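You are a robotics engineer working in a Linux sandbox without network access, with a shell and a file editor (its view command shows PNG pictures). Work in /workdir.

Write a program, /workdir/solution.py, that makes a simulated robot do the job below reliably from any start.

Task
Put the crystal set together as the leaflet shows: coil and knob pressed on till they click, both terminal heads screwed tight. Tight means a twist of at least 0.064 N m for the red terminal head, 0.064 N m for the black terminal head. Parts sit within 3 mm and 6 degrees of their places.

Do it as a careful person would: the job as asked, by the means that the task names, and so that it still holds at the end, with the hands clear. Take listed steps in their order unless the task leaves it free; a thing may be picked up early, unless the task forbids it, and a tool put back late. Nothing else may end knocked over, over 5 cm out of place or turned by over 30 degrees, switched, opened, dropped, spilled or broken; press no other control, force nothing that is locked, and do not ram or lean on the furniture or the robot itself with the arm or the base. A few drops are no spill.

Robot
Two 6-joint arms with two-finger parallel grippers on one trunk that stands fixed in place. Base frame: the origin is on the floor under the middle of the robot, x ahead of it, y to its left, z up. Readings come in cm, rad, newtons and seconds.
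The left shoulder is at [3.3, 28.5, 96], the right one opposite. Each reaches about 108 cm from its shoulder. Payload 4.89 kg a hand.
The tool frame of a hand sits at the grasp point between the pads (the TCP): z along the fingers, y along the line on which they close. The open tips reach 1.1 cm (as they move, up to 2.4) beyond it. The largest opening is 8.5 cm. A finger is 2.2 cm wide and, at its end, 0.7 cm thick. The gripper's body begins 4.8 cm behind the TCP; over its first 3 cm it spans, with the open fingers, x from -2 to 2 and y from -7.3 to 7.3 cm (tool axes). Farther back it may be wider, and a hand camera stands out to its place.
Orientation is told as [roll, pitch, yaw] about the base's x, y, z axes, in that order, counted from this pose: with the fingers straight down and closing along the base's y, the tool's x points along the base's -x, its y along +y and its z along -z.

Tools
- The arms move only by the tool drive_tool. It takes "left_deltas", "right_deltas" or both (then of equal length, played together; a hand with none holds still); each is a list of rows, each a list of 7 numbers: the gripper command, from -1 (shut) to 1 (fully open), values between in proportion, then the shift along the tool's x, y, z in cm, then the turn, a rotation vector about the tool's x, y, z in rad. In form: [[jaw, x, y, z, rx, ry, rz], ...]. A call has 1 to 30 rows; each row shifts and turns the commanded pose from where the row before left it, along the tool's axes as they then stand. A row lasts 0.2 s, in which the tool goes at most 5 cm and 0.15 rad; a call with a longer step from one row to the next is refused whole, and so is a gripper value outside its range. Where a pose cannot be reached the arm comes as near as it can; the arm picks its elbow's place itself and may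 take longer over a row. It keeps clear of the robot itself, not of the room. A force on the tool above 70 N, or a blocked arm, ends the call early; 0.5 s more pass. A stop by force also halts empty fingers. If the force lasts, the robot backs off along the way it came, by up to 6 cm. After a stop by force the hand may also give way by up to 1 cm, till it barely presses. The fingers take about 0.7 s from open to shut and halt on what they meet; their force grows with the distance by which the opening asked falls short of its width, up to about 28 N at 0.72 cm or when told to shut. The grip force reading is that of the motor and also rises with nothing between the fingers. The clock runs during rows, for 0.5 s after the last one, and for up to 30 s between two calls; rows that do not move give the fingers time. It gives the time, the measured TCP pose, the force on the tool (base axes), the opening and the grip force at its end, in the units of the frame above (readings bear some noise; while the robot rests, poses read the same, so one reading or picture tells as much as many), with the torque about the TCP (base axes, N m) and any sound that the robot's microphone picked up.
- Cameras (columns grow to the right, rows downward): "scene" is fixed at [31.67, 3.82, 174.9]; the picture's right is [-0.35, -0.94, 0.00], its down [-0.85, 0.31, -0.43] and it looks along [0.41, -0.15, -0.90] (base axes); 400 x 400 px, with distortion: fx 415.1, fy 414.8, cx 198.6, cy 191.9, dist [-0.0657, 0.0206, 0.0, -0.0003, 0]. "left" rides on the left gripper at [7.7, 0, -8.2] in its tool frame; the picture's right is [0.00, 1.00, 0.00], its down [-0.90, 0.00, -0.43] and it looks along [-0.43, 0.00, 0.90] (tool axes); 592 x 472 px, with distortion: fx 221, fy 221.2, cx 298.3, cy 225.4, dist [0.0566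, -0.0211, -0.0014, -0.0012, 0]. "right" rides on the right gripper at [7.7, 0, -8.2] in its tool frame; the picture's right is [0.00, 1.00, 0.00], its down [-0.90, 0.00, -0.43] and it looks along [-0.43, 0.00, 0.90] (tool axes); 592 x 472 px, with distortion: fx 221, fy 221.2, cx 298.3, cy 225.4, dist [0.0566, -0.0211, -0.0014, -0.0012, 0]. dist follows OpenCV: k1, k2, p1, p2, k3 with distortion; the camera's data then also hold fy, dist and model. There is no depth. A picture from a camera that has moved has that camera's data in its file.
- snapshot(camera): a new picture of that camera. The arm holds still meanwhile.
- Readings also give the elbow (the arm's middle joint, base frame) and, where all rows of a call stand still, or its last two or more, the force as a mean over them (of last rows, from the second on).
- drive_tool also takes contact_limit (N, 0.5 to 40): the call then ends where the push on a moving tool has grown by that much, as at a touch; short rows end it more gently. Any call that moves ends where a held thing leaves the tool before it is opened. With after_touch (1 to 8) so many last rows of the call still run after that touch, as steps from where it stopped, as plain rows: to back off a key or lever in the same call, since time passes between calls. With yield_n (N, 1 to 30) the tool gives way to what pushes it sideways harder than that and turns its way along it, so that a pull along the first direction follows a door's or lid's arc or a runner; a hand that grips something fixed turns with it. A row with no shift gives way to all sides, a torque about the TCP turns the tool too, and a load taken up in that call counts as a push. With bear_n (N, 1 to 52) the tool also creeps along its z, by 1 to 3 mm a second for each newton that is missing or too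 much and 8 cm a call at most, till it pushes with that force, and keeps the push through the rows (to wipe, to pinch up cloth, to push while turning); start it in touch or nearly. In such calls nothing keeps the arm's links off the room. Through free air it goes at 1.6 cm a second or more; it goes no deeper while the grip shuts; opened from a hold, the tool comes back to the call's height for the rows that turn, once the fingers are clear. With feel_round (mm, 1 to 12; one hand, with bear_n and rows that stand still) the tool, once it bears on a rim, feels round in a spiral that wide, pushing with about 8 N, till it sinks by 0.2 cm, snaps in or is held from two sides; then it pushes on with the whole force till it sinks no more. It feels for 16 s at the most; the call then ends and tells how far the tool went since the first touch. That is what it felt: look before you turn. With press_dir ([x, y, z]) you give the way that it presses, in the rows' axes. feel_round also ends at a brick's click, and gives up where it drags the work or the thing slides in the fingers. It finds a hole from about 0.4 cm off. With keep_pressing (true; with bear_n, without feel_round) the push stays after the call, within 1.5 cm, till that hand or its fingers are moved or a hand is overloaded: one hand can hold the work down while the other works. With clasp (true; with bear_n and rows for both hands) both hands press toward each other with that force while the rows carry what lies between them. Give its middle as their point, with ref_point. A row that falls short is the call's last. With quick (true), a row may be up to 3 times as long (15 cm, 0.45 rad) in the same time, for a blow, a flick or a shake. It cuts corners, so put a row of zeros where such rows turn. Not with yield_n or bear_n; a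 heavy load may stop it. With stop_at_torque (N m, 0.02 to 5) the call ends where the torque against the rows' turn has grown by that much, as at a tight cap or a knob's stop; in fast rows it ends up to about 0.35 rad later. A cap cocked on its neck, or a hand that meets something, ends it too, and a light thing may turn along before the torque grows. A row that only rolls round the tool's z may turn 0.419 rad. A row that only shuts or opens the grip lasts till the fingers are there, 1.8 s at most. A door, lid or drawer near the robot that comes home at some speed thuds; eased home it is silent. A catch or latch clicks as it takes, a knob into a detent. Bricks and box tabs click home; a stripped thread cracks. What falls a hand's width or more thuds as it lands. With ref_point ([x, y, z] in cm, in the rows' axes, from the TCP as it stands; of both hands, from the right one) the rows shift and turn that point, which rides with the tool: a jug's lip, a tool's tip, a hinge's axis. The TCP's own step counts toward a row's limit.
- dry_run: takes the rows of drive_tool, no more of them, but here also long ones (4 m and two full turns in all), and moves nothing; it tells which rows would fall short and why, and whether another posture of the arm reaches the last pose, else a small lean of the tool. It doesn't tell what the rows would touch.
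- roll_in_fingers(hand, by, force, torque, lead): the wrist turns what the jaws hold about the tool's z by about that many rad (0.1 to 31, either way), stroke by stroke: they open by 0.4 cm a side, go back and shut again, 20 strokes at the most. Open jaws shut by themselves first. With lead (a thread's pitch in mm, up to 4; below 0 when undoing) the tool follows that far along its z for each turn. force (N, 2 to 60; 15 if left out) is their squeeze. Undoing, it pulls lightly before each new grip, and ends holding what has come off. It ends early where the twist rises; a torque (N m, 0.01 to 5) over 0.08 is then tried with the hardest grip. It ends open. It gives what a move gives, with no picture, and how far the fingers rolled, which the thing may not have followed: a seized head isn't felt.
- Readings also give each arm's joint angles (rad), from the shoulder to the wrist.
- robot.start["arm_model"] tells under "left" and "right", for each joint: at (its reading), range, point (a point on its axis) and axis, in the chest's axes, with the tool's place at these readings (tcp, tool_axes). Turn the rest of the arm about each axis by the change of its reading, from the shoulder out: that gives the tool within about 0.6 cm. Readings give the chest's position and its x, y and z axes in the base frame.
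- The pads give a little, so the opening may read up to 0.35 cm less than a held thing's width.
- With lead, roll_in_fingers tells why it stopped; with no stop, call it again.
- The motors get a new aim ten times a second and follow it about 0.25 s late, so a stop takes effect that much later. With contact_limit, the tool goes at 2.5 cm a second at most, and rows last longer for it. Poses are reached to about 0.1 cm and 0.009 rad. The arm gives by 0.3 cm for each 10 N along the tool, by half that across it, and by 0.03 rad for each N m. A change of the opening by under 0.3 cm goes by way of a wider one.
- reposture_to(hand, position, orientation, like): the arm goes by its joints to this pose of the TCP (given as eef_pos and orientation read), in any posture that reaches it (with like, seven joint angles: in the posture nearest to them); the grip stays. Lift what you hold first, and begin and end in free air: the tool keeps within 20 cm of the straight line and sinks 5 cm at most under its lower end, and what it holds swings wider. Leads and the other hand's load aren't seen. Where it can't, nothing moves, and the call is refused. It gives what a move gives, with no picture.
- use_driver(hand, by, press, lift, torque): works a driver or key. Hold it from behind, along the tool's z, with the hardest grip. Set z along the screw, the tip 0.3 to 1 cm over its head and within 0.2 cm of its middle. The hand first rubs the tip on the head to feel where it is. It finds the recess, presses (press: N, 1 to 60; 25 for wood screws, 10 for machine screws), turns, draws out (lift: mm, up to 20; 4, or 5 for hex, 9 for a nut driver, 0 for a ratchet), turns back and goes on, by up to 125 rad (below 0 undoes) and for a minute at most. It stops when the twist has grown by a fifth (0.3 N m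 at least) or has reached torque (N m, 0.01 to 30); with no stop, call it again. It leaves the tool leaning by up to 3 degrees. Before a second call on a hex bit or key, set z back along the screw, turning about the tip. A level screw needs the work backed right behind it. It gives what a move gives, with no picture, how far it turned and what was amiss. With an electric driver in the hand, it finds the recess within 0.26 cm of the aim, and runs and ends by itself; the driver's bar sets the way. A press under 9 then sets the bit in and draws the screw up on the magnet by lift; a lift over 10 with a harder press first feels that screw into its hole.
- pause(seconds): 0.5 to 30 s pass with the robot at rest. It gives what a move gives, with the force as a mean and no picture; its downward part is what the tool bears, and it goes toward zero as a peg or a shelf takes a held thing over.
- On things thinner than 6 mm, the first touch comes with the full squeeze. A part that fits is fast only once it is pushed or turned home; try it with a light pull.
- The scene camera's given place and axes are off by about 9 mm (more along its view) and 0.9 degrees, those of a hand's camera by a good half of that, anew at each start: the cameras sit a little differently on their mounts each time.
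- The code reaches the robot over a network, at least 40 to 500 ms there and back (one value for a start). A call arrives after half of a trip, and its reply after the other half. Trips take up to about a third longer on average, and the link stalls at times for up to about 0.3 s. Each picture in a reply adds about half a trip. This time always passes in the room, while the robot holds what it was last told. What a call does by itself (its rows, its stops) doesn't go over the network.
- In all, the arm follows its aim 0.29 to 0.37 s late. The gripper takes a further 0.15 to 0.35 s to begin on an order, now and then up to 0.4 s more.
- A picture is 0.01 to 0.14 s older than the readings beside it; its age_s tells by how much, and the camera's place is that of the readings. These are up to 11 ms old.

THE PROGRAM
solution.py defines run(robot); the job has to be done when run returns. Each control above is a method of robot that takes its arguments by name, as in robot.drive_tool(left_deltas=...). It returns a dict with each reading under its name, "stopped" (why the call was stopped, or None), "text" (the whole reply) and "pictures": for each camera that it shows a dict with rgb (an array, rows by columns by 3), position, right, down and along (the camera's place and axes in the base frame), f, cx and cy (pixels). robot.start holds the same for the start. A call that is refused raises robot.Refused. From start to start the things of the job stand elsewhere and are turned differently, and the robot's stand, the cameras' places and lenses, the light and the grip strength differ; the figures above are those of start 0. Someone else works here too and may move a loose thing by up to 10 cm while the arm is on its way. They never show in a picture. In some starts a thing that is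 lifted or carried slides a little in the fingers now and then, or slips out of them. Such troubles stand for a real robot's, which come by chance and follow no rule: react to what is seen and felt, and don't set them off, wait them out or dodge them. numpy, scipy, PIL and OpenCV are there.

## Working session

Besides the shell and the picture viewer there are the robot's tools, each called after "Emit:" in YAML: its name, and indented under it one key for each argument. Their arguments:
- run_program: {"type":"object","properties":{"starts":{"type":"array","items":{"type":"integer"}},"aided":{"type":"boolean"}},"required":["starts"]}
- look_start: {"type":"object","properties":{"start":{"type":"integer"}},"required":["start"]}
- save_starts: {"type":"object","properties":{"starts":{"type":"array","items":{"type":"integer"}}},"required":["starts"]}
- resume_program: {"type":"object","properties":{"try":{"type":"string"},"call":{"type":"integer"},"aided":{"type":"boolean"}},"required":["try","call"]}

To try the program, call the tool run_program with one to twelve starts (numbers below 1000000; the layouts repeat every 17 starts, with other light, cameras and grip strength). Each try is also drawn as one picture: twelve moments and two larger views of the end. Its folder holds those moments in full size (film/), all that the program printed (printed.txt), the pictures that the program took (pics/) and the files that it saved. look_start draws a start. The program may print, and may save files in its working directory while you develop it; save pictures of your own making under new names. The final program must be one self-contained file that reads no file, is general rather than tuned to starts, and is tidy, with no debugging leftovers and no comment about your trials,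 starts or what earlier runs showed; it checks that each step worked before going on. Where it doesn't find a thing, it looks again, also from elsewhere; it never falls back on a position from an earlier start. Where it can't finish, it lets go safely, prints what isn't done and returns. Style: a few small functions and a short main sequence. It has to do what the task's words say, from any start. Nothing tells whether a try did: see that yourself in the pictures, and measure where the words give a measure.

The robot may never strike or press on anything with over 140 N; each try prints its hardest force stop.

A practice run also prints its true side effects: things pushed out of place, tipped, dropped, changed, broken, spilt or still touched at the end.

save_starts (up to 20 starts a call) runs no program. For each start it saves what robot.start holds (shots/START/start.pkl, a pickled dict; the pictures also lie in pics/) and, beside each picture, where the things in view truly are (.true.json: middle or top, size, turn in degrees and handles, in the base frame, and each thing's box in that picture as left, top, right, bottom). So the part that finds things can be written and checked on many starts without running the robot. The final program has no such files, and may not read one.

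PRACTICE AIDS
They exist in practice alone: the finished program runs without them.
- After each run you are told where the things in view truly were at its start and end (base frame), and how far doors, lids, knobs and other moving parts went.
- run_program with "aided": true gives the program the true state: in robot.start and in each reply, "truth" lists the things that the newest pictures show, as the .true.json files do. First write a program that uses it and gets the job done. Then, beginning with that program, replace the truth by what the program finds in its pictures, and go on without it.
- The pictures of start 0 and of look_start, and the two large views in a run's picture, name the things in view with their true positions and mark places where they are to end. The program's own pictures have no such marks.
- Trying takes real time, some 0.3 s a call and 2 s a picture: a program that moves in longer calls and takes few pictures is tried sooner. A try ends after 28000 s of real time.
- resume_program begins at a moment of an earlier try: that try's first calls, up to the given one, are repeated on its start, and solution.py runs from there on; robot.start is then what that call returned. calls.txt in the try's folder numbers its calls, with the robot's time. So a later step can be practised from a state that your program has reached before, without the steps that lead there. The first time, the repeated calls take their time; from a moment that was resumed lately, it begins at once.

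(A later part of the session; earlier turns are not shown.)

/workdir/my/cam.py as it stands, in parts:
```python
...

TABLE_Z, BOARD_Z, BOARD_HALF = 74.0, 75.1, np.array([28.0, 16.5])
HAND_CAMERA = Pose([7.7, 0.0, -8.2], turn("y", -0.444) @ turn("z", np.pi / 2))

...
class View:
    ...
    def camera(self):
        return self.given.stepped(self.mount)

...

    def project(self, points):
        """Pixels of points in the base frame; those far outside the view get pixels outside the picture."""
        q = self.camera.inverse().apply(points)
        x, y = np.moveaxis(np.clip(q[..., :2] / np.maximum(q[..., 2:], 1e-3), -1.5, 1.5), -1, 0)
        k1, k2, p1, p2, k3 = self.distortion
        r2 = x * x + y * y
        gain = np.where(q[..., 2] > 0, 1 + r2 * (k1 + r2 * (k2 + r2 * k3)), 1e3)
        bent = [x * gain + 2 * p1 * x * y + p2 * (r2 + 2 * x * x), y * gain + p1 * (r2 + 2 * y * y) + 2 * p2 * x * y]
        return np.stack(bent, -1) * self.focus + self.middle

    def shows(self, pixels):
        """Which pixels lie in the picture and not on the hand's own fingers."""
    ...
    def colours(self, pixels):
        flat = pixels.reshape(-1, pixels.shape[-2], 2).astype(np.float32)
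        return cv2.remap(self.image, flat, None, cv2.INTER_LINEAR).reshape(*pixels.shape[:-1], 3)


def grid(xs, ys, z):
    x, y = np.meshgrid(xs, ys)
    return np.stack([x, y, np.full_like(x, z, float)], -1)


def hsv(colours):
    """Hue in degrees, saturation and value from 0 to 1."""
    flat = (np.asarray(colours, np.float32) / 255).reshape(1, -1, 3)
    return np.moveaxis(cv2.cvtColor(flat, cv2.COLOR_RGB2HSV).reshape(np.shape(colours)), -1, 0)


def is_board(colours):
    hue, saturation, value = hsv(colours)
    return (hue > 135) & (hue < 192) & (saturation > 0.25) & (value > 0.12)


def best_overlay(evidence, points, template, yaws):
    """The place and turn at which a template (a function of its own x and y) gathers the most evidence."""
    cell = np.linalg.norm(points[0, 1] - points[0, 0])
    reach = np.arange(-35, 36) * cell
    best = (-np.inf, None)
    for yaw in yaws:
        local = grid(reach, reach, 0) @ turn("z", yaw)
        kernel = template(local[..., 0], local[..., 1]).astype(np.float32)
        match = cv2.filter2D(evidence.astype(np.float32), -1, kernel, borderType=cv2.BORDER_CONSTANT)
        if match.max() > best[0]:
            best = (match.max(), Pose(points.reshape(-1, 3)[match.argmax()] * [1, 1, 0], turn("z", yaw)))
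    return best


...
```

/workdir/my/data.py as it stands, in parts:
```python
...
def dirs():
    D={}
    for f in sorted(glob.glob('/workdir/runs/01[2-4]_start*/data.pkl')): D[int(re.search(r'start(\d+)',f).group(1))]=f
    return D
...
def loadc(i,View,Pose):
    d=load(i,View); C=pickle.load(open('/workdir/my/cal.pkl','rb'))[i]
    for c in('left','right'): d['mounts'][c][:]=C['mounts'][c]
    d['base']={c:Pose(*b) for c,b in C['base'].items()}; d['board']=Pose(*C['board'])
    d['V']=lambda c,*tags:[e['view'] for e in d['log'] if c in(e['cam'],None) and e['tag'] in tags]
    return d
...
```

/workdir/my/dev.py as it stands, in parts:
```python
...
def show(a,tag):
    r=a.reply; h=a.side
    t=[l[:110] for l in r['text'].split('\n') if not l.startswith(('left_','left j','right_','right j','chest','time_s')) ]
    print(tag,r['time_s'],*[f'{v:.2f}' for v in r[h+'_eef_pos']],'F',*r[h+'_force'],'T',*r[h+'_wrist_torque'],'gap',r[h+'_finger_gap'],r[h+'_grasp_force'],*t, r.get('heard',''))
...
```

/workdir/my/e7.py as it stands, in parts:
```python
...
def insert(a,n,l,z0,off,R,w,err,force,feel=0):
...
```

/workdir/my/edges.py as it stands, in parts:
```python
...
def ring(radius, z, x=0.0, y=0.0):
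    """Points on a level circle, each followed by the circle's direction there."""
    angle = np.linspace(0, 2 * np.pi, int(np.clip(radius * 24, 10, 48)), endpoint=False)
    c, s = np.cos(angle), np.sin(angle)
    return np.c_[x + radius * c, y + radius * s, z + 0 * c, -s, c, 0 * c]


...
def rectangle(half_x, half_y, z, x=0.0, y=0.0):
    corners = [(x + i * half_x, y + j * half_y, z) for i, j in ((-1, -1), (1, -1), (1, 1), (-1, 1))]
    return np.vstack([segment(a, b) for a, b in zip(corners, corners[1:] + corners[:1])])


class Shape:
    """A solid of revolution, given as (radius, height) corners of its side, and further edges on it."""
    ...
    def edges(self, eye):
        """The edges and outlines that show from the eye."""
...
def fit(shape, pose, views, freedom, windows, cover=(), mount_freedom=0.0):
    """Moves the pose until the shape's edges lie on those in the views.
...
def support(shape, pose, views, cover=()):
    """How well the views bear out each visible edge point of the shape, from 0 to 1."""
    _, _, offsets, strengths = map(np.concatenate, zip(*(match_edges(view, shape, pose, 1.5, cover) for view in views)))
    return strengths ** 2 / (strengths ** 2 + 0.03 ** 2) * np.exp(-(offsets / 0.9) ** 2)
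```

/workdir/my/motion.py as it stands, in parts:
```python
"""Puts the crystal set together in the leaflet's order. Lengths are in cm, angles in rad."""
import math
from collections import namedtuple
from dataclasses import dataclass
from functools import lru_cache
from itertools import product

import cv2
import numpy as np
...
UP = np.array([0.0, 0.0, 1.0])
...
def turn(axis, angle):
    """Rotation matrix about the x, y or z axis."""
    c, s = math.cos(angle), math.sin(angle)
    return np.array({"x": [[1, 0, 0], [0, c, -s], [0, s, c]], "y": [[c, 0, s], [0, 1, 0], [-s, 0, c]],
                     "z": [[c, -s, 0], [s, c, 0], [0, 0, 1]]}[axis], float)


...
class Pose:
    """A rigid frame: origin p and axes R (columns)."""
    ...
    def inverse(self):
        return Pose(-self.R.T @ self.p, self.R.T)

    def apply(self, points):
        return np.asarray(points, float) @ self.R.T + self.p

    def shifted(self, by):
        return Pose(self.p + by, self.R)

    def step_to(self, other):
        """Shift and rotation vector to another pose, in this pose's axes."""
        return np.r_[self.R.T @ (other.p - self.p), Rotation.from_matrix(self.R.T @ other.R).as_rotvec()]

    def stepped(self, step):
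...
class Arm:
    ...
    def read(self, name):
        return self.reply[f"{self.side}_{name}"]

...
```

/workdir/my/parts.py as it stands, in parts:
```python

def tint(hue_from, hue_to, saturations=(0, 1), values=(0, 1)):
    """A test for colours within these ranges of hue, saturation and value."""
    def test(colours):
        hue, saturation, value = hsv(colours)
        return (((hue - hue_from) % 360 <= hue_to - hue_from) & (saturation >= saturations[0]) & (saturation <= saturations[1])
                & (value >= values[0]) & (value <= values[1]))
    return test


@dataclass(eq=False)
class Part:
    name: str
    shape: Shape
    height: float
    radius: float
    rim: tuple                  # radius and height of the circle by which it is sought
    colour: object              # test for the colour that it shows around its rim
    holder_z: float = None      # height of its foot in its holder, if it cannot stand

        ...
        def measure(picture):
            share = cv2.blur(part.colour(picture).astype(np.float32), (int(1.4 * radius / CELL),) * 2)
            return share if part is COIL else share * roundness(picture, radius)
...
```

```bash
cd /workdir
python3 - <<'E'
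s=open('/workdir/my/cam.py').read()
a=s.index('def is_board'); b=s.index('def best_overlay')
s=s[:a]+'''def tint(hue_from, hue_to, saturations=(0, 1), values=(0, 1)):
    """A test for colours within these ranges of hue, saturation and value."""
    def test(colours):
        hue, saturation, value = hsv(colours)
        return (((hue - hue_from) % 360 <= hue_to - hue_from) & (saturation >= saturations[0])
                & (saturation <= saturations[1]) & (value >= values[0]) & (value <= values[1]))
    return test


def mean_over(views, points, measure):
    """The mean of measure(colours) at each point, over the views that show it."""
    total, count = 0.0, 0.0
    for view in views:
        pixels = view.project(points)
        seen = view.shows(pixels)
        total, count = total + seen * measure(view.colours(pixels)), count + seen
    return total / np.maximum(count, 1)
'''
s=s.replace('''    def project(self, points):''','''    def in_tool_frame(self):
        view = copy.copy(self)
        view.given = HAND_CAMERA
        return view

    def project(self, points):''')
s=s.replace("TABLE_Z, BOARD_Z, BOARD_HALF = 74.0, 75.1, np.array([28.0, 16.5])\n","")
open('/workdir/my/cam.py','w').write(s)
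s=open('/workdir/my/motion.py').read()
s=s.replace('import math\n','import copy\nimport math\n')
s=s.replace('''    def shifted(self, by):
        return Pose(self.p + by, self.R)
''','''    def shifted(self, by):
        return Pose(self.p + by, self.R)

    def turned(self, angle):
        """The pose turned about its own z axis."""
        return Pose(self.p, self.R @ turn("z", angle))
''')
open('/workdir/my/motion.py','w').write(s)
E
cat > my/kit.py <<'E'


# ---------------------------------------------------------------- the kit

TABLE_Z, BOARD_Z, PANEL_Z = 74.0, 75.1, 79.6
BOARD_HALF, BASE_HALF = np.array([28.0, 16.5]), np.array([9.5, 6.8])
SEAT, RED_POST, BLACK_POST, SHAFT, SOCKET = (-5.2, 1.8), (-6.8, -4.4), (6.8, -4.4), (0.8, -2.8), (3.78, 3.8)
BOARD = Shape(marks=[rectangle(*BOARD_HALF, BOARD_Z)])
BASE = Shape(marks=[
    rectangle(*BASE_HALF, 79.15), rectangle(8.9, 6.2, PANEL_Z), rectangle(1.77, 0.98, 81.4, *SOCKET),
    ring(1.9, 79.9, *SEAT), ring(1.14, 80.6, *SEAT), ring(0.82, 80.6, *SEAT),
    ring(1.1, 80.0, *RED_POST), ring(1.1, 80.0, *BLACK_POST), ring(0.62, 80.27, *SHAFT),
    ring(0.23, 81.4, SOCKET[0] - 0.95, SOCKET[1]), ring(0.23, 81.4, SOCKET[0] + 0.95, SOCKET[1])])


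@dataclass(eq=False)
class Part:
    """A loose part. Its frame has its origin at the foot and z pointing to the top."""
    name: str
    shape: Shape
    height: float
    rim: tuple              # radius and height of the circle by which it is sought
    colour: object          # test for its colour inside that circle
    width: float            # between the fingers
    hold_from: float        # the fingers stay this far above its foot
    home: tuple             # its foot's place on the base when it is put on
    entry: float            # its foot's height where it first meets its seat
    click_force: float = 0  # the push that makes it click
    holder_z: float = 0     # its foot's height in its holder, if it cannot stand


HEAD_SHAPE = Shape([(0.92, 0), (0.92, 1.42), (0.72, 1.63)], [ring(0.3, 0)])
RED_HEAD = Part("red terminal head", HEAD_SHAPE, 1.6, (0.9, 1.4), tint(-20, 18, (0.25, 1)),
                1.87, 0.2, (*RED_POST, 80.9), 81.5)
BLACK_HEAD = Part("black terminal head", HEAD_SHAPE, 1.6, (0.9, 1.4), tint(0, 360, (0, 0.4), (0, 0.45)),
                  1.87, 0.2, (*BLACK_POST, 80.9), 81.5)
KNOB = Part("knob", Shape([(2.6, 0), (2.6, 0.15), (1.5, 0.47), (1.5, 1.9)]), 2.0, (2.6, 0.15),
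            tint(25, 80, (0.03, 0.6), (0.3, 1)), 3.0, 0.65, (*SHAFT, 80.3), 81.3, click_force=14)
CUP = Part("crystal cup", Shape([(0.68, 0), (0.68, 2.0), (0.39, 2.05), (0.1, 2.35)]), 2.35, (0.68, 2.0),
           tint(0, 360, (0, 0.35)), 1.4, 1.1, (*SEAT, 79.7), 80.6)
TUBE = Part("glass tube", Shape([(1.55, 0), (1.55, 4.03)], [ring(1.3, 4.03)], glass=True), 4.0, (1.55, 4.03),
            tint(20, 230, (0, 0.7), (0.15, 1)), 3.09, 1.5, (*SEAT, 79.9), 80.6)
CAP = Part("whisker cap", Shape([(0.05, 0), (0.05, 1.1), (1.2, 1.1), (1.2, 1.8), (1.6, 1.8), (1.6, 2.55), (0.65, 2.7),
                                 (0.65, 4.15)]), 4.2, (1.6, 2.5),
           tint(20, 60, (0.4, 1)), 1.3, 2.85, (*SEAT, 82.1), 82.8, holder_z=75.9)
COIL_RING = Pose([0, 0, 5.82], turn("x", np.pi / 2))
COIL = Part("coil", Shape([(2.98, -0.68), (2.98, 0.68)], [ring(1.68, -0.68), ring(1.68, 0.68)], frame=COIL_RING), 8.8,
            (4.5, 6.0), tint(85, 140, (0.35, 1)), 1.37, 4.6, (*SOCKET, 79.9), 81.4, click_force=22, holder_z=75.4)
HEADS = (RED_HEAD, BLACK_HEAD)
LEAFLET_ORDER = (RED_HEAD, BLACK_HEAD, KNOB, CUP, TUBE, CAP, COIL)
E
cat > my/find.py <<'E'


# ---------------------------------------------------------------- finding things

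SLIDING = np.array([1.0, 1.0, 0.0, 0.0, 0.0, 0.1])
LOOSE = np.array([0.5, 0.5, 0.3, 0.3, 0.3, 0.3])
CELL = 0.15


def best_overlay(evidence, points, template, yaws):
    """The most evidence that a template (a function of its own x and y) gathers, and its frame there."""
    reach = np.arange(-35, 36) * np.linalg.norm(points[0, 1] - points[0, 0])
    options = []
    for yaw in yaws:
        local = grid(reach, reach, 0) @ turn("z", yaw)
        kernel = template(local[..., 0], local[..., 1]).astype(np.float32)
        match = cv2.filter2D(evidence.astype(np.float32), -1, kernel, borderType=cv2.BORDER_CONSTANT)
        options.append((match.max(), Pose(points.reshape(-1, 3)[match.argmax()] * [1, 1, 0], turn("z", yaw))))
    return max(options, key=itemgetter(0))


def find_board(views):
    """The teal board's frame, with y pointing away from the robot; None if too little of it shows."""
    points = grid(np.arange(10.0, 130.0), np.arange(-90.0, 90.0), BOARD_Z)
    teal = mean_over(views, points, tint(135, 192, (0.25, 1), (0.12, 1))) > 0.25
    area, board = best_overlay(teal, points, lambda x, y: (abs(x) < BOARD_HALF[0]) & (abs(y) < BOARD_HALF[1]),
                               np.arange(0, np.pi, 0.035))
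    if area < 0.45 * 4 * BOARD_HALF.prod():
        return None
    return board if board.R[:, 1] @ board.p > 0 else board.turned(np.pi)


def base_template(x, y):
    """Where the base shows wood, brass or red (above 0), and where not."""
    rim = np.maximum(abs(x) - BASE_HALF[0], abs(y) - BASE_HALF[1]) + 0.2
    spots = (np.hypot(x - SEAT[0], y - SEAT[1]) < 2) | (np.hypot(x - RED_POST[0], y - RED_POST[1]) < 1.3)
    return np.where((abs(rim) < 0.6) | spots, 1.0, -0.3 * (rim < 2))


def find_base(views, board):
    """A rough frame for the base; None if it does not show."""
    points = grid(np.arange(-42, 42, 0.4), np.arange(-42, 42, 0.4), PANEL_Z) + board.p
    warm = (beyond(board, BOARD_HALF, points) < 4) * mean_over(views, points, tint(-20, 60, (0.4, 1), (0.15, 1)))
    score, base = best_overlay(warm, points, base_template, np.arange(0, 2 * np.pi, 0.06))
    return base if score > 40 else None


def beyond(frame, half, points):
    """How far points lie outside a rectangle, seen from above."""
    return (abs(frame.inverse().apply(points)[..., :2]) - half).max(-1)


def roundness(picture, radius):
    """For each cell of a picture from above: how much of a circle round it is an edge."""
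    picture = np.log(picture + 30)
    dx, dy = (cv2.Sobel(picture, cv2.CV_32F, *order) / 8 for order in ((1, 0), (0, 1)))
    xx, xy, yy = (dx * dx).sum(2), (dx * dy).sum(2), (dy * dy).sum(2)
    total = 0.0
    for angle in np.arange(8) * np.pi / 8:
        energy = ((xx - yy) * math.cos(2 * angle) + 2 * xy * math.sin(2 * angle)).clip(0)
        edge = cv2.dilate(energy / (energy + 0.04 ** 2), np.ones((2, 2)))
        shift = np.round(radius / CELL * np.array([math.sin(angle), math.cos(angle)])).astype(int)
        total = total + np.roll(edge, shift, (0, 1)) + np.roll(edge, -shift, (0, 1))
    return total / 16


def likely_spots(part, views, board, base):
    """The places on and round the board that look most like the part, best first, each with its likeness."""
    points = board.apply(grid(np.arange(-33, 33, CELL), np.arange(-25, 21, CELL), 0))
    on_base, on_board = beyond(base, BASE_HALF, points) < 0, beyond(board, BOARD_HALF, points) < 0
    radius, height = part.rim

    def likeness(picture):
        share = cv2.blur(part.colour(picture).astype(np.float32), (int(1.4 * radius / CELL),) * 2)
        return share if part is COIL else share * roundness(picture, radius)

    floors = ((part.holder_z or BOARD_Z, on_board & ~on_base), (TABLE_Z, ~on_board & ~on_base), (PANEL_Z, 0.5 * on_base))
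    heat = sum(region * mean_over(views, points + UP * (floor + height), likeness) for floor, region in floors)
    heat = cv2.GaussianBlur(heat, (0, 0), 1)
    peaks = np.flatnonzero(heat == ndimage.maximum_filter(heat, 15))
    peaks = peaks[np.argsort(-heat.flat[peaks])][:12]
    return list(zip(points.reshape(-1, 3)[peaks], heat.flat[peaks]))


def body(part):
    """Points on the outside of a part, in its own frame."""
    return np.vstack([part.shape.frame.apply(part.shape.sharp[:, :3]), [0, 0, 0]])


def middle(part, pose):
    return pose.apply([0, 0, part.shape.frame.p[2] or part.height / 2])


def resting(part, spot, floor, R=np.eye(3)):
    """The part with these axes, its middle over the spot and its lowest point on the floor."""
    pose = Pose([0, 0, 0], R)
    return Pose([*(spot - middle(part, pose))[:2], floor - pose.apply(body(part))[:, 2].min()], R)


def colour_share(part, pose, views):
    frame, (radius, height) = pose @ part.shape.frame, (2.3, 0.0) if part is COIL else part.rim
    return mean_over(views, frame.apply(ring(radius if part is COIL else 0.7 * radius, 0.9 * height)[:, :3]), part.colour).mean()


def shows_bore(pose, views):
    """Whether the upper face of a standing terminal head has the dark bore in its middle."""
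    brightness = [mean_over(views, pose.apply(ring(radius, 1.6)[:, :3]), lambda colours: colours.max(-1)).mean()
                  for radius in (0.1, 0.55)]
    return brightness[0] < 0.72 * brightness[1]


def best_fit(part, guesses, views, freedom, cover):
    """Fits each guessed pose; the best of them with its score."""
    def scored(pose, windows):
        pose = fit(part.shape, pose, views, freedom, windows, cover)
        return support(part.shape, pose, views, cover), pose

    rough = sorted((scored(pose, (7, 5, 3)) for pose in guesses), key=itemgetter(0))
    return max((scored(pose, (3, 2, 2, 1.5, 1.5)) for _, pose in rough[-5:]), key=itemgetter(0))


def standing_pose(part, spot, floors, views, cover=()):
    """Score and pose of the part if it stands upright, or upside down, near the spot."""
    yaws = np.arange(0, np.pi, 0.3) if part is COIL else [0.0]
    guesses = [resting(part, spot, floor, turn("z", yaw)) for floor in floors for yaw in yaws]
    score, pose = best_fit(part, guesses, views, SLIDING, cover)
    if part in HEADS and shows_bore(pose, views):
        return best_fit(part, [resting(part, pose.p, pose.p[2], turn("x", np.pi))], views, SLIDING, cover)
    return score, pose


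def fallen_pose(part, spot, floors, views, cover=()):
    """Score and pose of the part if it leans or lies near the spot."""
    guesses = [resting(part, spot, floor, turn("z", yaw) @ turn("x", tilt)) for floor in floors
               for tilt in (0.3, 0.75, 1.2, np.pi / 2) for yaw in np.arange(12) * np.pi / 6]
    score, pose = best_fit(part, guesses, views, LOOSE, cover)
    if part is not COIL:
        pose = Pose(pose.p, turn("z", math.atan2(pose.R[0, 2], -pose.R[1, 2])) @ turn("x", pose.tilt))
    return score, pose
E
python3 - <<'E'
s=open('/workdir/my/edges.py').read()
s=s.replace('''    """How well the views bear out each visible edge point of the shape, from 0 to 1."""''','''    """How well the views bear out the shape's edges, from 0 to 1."""''')
s=s.replace('''    return strengths ** 2 / (strengths ** 2 + 0.03 ** 2) * np.exp(-(offsets / 0.9) ** 2)''','''    borne = strengths ** 2 / (strengths ** 2 + 0.03 ** 2) * np.exp(-(offsets / 0.9) ** 2)
    return borne.sum() / max(len(borne), 25)''')
open('/workdir/my/edges.py','w').write(s)
s=open('/workdir/my/motion.py').read()
s=s.replace('from itertools import product\n','from itertools import product\nfrom operator import itemgetter\n')
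open('/workdir/my/motion.py','w').write(s)
E
rm my/base.py my/parts.py
cat > /tmp/t.py <<'E'
import sys; sys.path.insert(0,'my')
for f in 'motion cam edges kit find'.split(): exec(open(f'my/{f}.py').read())
from data import *
for i in dirs():
    d=loadc(i,View,Pose); V=d['V']('right','survey','base'); t0=time.time()
    bo=find_board(V); bo=fit(BOARD,bo,V,SLIDING,(6,4,3,2)); Tb=d['truth']['teal job board']
    s=f"{i} {np.abs(bo.p[:2]-Tb['centre'][:2]).max():.1f}"; taken=[]
    for p in (RED_HEAD,COIL,CAP,KNOB,BLACK_HEAD,CUP,TUBE):
        T=[t for n,t in d['truth'].items() if n.endswith(p.name)][0]; O=[]
        for spot,h in likely_spots(p,V,bo,d['base']['right']):
            if any(np.linalg.norm((spot-q)[:2])<r for q,r in taken): continue
            edge=beyond(bo,BOARD_HALF,spot); fl=[PANEL_Z] if beyond(d['base']['right'],BASE_HALF,spot)<0 else [p.holder_z] if p.holder_z else [f for f,ok in((BOARD_Z,edge<1),(TABLE_Z,edge>-.5)) if ok]
            W=sorted([v for v in V if v.shows(v.project(spot+UP*77))],key=lambda v:np.linalg.norm(v.camera.p-spot-UP*77))[:4]
            sc,q=standing_pose(p,spot,fl,W); O.append((sc+h,sc,h,q,colour_share(p,q,W)))
            if len(O)==3: break
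        O.sort(key=itemgetter(0),reverse=True); q=O[0][3]; taken.append((q.p,max(p.rim[0],1.5)+.3))
        e=np.linalg.norm(q.p[:2]-T['centre'][:2])
        s+=f' | {e:.1f} {O[0][1]:.2f}+{O[0][2]:.2f} c{O[0][4]:.1f}/{O[1][0]:.2f}'+('F' if q.tilt>2 else '') if len(O)>1 else ' | one'
    print(s.replace('0.','.'),round(time.time()-t0,1),flush=True)
E
python3 /tmp/t.py
```

```text
34 .1 | .1 .63+.95 c1.0/.46 | .1 .69+.44 c1.0/.26 | .1 .62+.64 c.6/.44 | .1 .73+.79 c.8/.64 | .1 .61+.82 c.8/.84 | .1 .68+.95 c1.0/.96 | .1 .60+.86 c1.0/.87 12.6
35 .2 | .0 .83+.96 c1.0/.44 | .1 .79+.59 c1.0/.25 | .1 .62+.79 c.9/.43 | .0 .63+.65 c.8/.61 | .1 .80+.72 c.6/.87 | .1 .78+.91 c1.0/.87 | .1 .65+.75 c1.0/.88 11.8
36 .2 | .1 .63+.95 c1.0/.34 | .0 .71+.49 c1.0/.05 | .1 .55+.76 c.8/.47 | .1 .74+.77 c1.0/.64 | .0 .40+.62 c.7/.82 | .0 .67+.91 c1.0/.89 | .0 .60+.86 c1.0/.82 11.5
37 .1 | .1 .62+.91 c1.0/.54 | .1 .73+.50 c1.0/.22 | .1 .56+.83 c.9/.58 | .1 .67+.77 c1.0/.59 | .2 .68+.94 c1.0/.87 | .1 .68+.91 c1.0/.74 | .1 .69+.90 c1.0/.90 12.6
38 .1 | .1 .69+.94 c1.0/.49 | .0 .67+.39 c1.0/.18 | .1 .59+.72 c.8/.52 | .1 .76+.89 c1.0/.57 | .0 .87+.96 c1.0/.83 | .1 .75+.94 c1.0/.95 | .0 .71+.82 c1.0/.87 13.4
39 .1 | .1 .67+.95 c1.0/.39 | .0 .75+.51 c1.0/.29 | .1 .59+.77 c.8/.39 | .1 .71+.83 c1.0/.61 | .1 .43+.75 c.9/.70 | .1 .69+.93 c1.0/.85 | .0 .71+.76 c1.0/.92 11.9
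40 .1 | .0 .76+.95 c1.0/.48 | .1 .76+.49 c1.0/.31 | .0 .65+.82 c.9/.50 | .1 .76+.90 c1.0/.59 | .1 .81+.97 c1.0/.78 | .1 .72+.93 c1.0/.81 | .1 .77+.87 c1.0/.88 13.3
41 .1 | .2 .68+.95 c1.0/.43 | .1 .73+.51 c1.0/.22 | .1 .61+.78 c.8/.40 | .1 .76+.64 c1.0/.61 | .1 .69+.93 c1.0/.65 | .1 .72+.90 c1.0/.74 | .0 .62+.83 c1.0/.91 11.8
42 .1 | .2 .75+.96 c1.0/.50 | .6 .24+.48 c1.0/.17 | .1 .63+.81 c.8/.63 | .1 .77+.83 c1.0/.71 | .1 .65+.79 c.8/1.05 | .1 .82+.95 c1.0/.94 | .1 .71+.90 c1.0/.88 10.8
43 .1 | .1 .71+.95 c1.0/.41 | .1 .72+.43 c1.0/.16 | .1 .60+.72 c.7/.40 | .1 .73+.71 c1.0/.68 | .0 .68+.78 c1.0/1.04 | .3 .34+.75 c1.0/1.00 | .0 .72+.82 c1.0/.92 11.6
44 .1 | .1 .75+.96 c1.0/.45 | .1 .58+.40 c1.0/.19 | .0 .64+.81 c.8/.59 | .6 .28+.55 c1.0/.73 | .1 .81+.94 c1.0/.78 | .0 .82+.94 c1.0/.75 | .1 .75+.86 c1.0/.91 11.1Traceback (most recent call last):
  File "/tmp/t.py", line 14, in <module>
    sc,q=standing_pose(p,spot,fl,W); O.append((sc+h,sc,h,q,colour_share(p,q,W)))
         ~~~~~~~~~~~~~^^^^^^^^^^^^^
  File "<string>", line 126, in standing_pose
  File "<string>", line 118, in best_fit
  File "<string>", line 118, in <genexpr>
  File "<string>", line 115, in scored
  File "<string>", line 101, in fit
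    return _nx.concatenate(arrs, 0, dtype=dtype, casting=casting)
           ~~~~~~~~~~~~~~~^^^^^^^^^^^^^^^^^^^^^^^^^^^^^^^^^^^^^^^
ValueError: need at least one array to concatenate
```

```bash
cd /workdir && cat >> my/find.py <<'E'


def nearest_views(views, point, count=4):
    """The views that show the point, or else those nearest to it."""
    return sorted(views, key=lambda view: (not view.shows(view.project(point)), np.linalg.norm(view.camera.p - point)))[:count]
E
cat > /tmp/t.py <<'E'
import sys; sys.path.insert(0,'my')
for f in 'motion cam edges kit find'.split(): exec(open(f'my/{f}.py').read())
from data import *
for i in [42,44,45,46,47,48,49,50]:
    d=loadc(i,View,Pose); V=d['V']('right','survey','base'); t0=time.time()
    bo=find_board(V); bo=fit(BOARD,bo,V,SLIDING,(6,4,3,2)); Tb=d['truth']['teal job board']
    s=f"{i} {np.abs(bo.p[:2]-Tb['centre'][:2]).max():.1f}"; taken=[]
    for p in (RED_HEAD,COIL,CAP,KNOB,BLACK_HEAD,CUP,TUBE):
        T=[t for n,t in d['truth'].items() if n.endswith(p.name)][0]; O=[]
        for spot,h in likely_spots(p,V,bo,d['base']['right']):
            if any(np.linalg.norm((spot-q)[:2])<r for q,r in taken): continue
            edge=beyond(bo,BOARD_HALF,spot); fl=[PANEL_Z] if beyond(d['base']['right'],BASE_HALF,spot)<0 else [p.holder_z] if p.holder_z else [f for f,ok in((BOARD_Z,edge<1),(TABLE_Z,edge>-.5)) if ok]
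            W=nearest_views(V,spot+UP*77)
            sc,q=standing_pose(p,spot,fl,W); O.append((sc+h,sc,h,q,colour_share(p,q,W),spot))
            if len(O)==3: break
        O.sort(key=itemgetter(0),reverse=True); q=O[0][3]; taken.append((q.p,max(p.rim[0],1.5)+.3))
        e=np.linalg.norm(q.p[:2]-T['centre'][:2])
        s+=f' | {e:.1f} {O[0][1]:.2f}+{O[0][2]:.2f} c{O[0][4]:.1f}/{O[1][0]:.2f}'+('F' if q.tilt>2 else '') if len(O)>1 else ' | one'
        if p is COIL: s+=str((O[0][5][:2]-T['centre'][:2]).round(1))
    print(s.replace('0.','.'),round(time.time()-t0,1),flush=True)
E
python3 /tmp/t.py
```

```text
42 .1 | .2 .75+.96 c1.0/.50 | .6 .24+.48 c1.0/.17[.4 .5] | .1 .63+.81 c.8/.63 | .1 .77+.83 c1.0/.71 | .1 .65+.79 c.8/1.02 | .1 .82+.95 c1.0/.96 | .1 .71+.90 c1.0/.86 13.3
44 .1 | .1 .75+.96 c1.0/.45 | .1 .58+.40 c1.0/.19[-.6 -.1] | .0 .64+.81 c.8/.59 | .6 .28+.55 c1.0/.74 | .1 .79+.94 c1.0/.74 | .0 .82+.94 c1.0/.75 | .1 .75+.86 c1.0/.89 14.0
45 .2 | .1 .72+.96 c1.0/.41 | .0 .77+.46 c1.0/.14[.2 .2] | .1 .68+.73 c.7/.60 | .1 .61+.64 c.8/.58 | .1 .81+.78 c.9/.95 | .1 .71+.92 c1.0/.88 | .1 .71+.91 c1.0/.83 13.6
46 .2 | .2 .61+.92 c1.0/.40F | .1 .64+.47 c1.0/.15[. .] | .1 .54+.73 c.7/.57 | .1 .74+.83 c.9/.53 | .1 .57+.91 c1.0/.74 | .1 .59+.90 c1.0/.72 | .1 .58+.83 c1.0/.86 12.9
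47 .2 | .0 .79+.96 c1.0/.46 | .1 .81+.48 c1.0/.22[.1 .1] | .1 .65+.79 c.8/.43 | .1 .78+.85 c1.0/.63 | .1 .70+.64 c.8/.60 | .1 .69+.94 c1.0/.78 | .1 .76+.90 c1.0/.93 14.8
48 .1 | .1 .56+.94 c1.0/.37 | .1 .66+.52 c1.0/.27[.5 . ] | .0 .50+.81 c.8/.40 | .1 .72+.67 c1.0/.52 | .1 .56+.91 c1.0/.61 | .1 .71+.95 c1.0/.73 | .1 .66+.86 c1.0/.84 14.9
49 .1 | .1 .74+.85 c1.0/.40 | .1 .78+.55 c1.0/.23[.3 .3] | .1 .62+.74 c.9/.53 | .2 .29+.64 c.9/.60 | .1 .75+.95 c1.0/.81 | .1 .77+.94 c1.0/.88 | .1 .70+.87 c1.0/.91 15.4
50 .1 | .1 .64+.94 c1.0/.37 | .1 .75+.56 c1.0/.10[.2 .1] | .0 .56+.72 c.7/.48 | .2 .75+.91 c1.0/.54 | .1 .54+.89 c1.0/.75 | .1 .72+.96 c1.0/.96 | .1 .53+.81 c1.0/.80 14.9
```

```bash
cd /workdir && cat > /tmp/t.py <<'E'
import sys; sys.path.insert(0,'my')
for f in 'motion cam edges kit find'.split(): exec(open(f'my/{f}.py').read())
from data import *
ims=[]
for i in [42,44,45,46,48,34,38,41]:
    d=loadc(i,View,Pose); T=d['truth']['green ring coil']; W=d['V'](None,'green ring coil')
    q=Pose([*T['centre'][:2],75.4],turn('z',np.radians(T['yaw'])))
    q1=fit(COIL.shape,q,W,SLIDING,(4,3,2,1.5)); q2=fit(COIL.shape,q1,W,np.array([.3,.3,.05,.05,.05,.05]),(3,2,2,1.5,1.5))
    sc,q3=standing_pose(COIL,q.p+.3,[75.4],W)
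    print(i,T['tilt'],T['foot_top_z'],T['size'],support(COIL.shape,q1,W).round(2),support(COIL.shape,q2,W).round(2),round(sc,2),np.degrees(q.step_to(q2)[3:]).round(1),q.step_to(q2)[:3].round(2),q.step_to(q1).round(2))
E
python3 /tmp/t.py
```

```text
42 0 [75.4, 84.2] [6.0, 1.6, 8.8] 0.76 0.81 0.76 [-0.5  0.   0.1] [-0.08 -0.05  0.03] [-0.08  0.01  0.    0.    0.    0.  ]
44 0 [75.4, 84.2] [6.0, 1.6, 8.8] 0.73 0.75 0.73 [-0.4 -0.   0.5] [0.03 0.03 0.01] [0.03 0.08 0.   0.   0.   0.01]
45 0 [75.4, 84.2] [6.0, 1.6, 8.8] 0.82 0.83 0.81 [-0.3 -0.  -0. ] [ 0.03 -0.01  0.01] [ 0.03  0.02  0.    0.    0.   -0.  ]
46 0 [75.4, 84.2] [6.0, 1.6, 8.8] 0.71 0.72 0.71 [ 0.1 -0.  -0.1] [-0.01 -0.11  0.02] [-0.01 -0.11  0.    0.    0.   -0.  ]
48 0 [75.4, 84.2] [6.0, 1.6, 8.8] 0.66 0.68 0.66 [ 0.1 -0.   0.3] [0.13 0.03 0.03] [0.13 0.05 0.   0.   0.   0.  ]
34 0 [75.4, 84.2] [6.0, 1.6, 8.8] 0.81 0.81 0.81 [ 0.1 -0.  -0.5] [ 0.03  0.08 -0.01] [ 0.03  0.07  0.    0.    0.   -0.01]
38 0 [75.4, 84.2] [6.0, 1.6, 8.8] 0.76 0.76 0.37 [-0.1 -0.  -0.1] [-0.   -0.04  0.01] [-0.   -0.03  0.    0.    0.   -0.  ]
41 0 [75.4, 84.2] [6.0, 1.6, 8.8] 0.79 0.8 0.79 [-0.2 -0.  -0.2] [-0.09  0.06  0.02] [-0.09  0.09  0.    0.    0.   -0.  ]
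```

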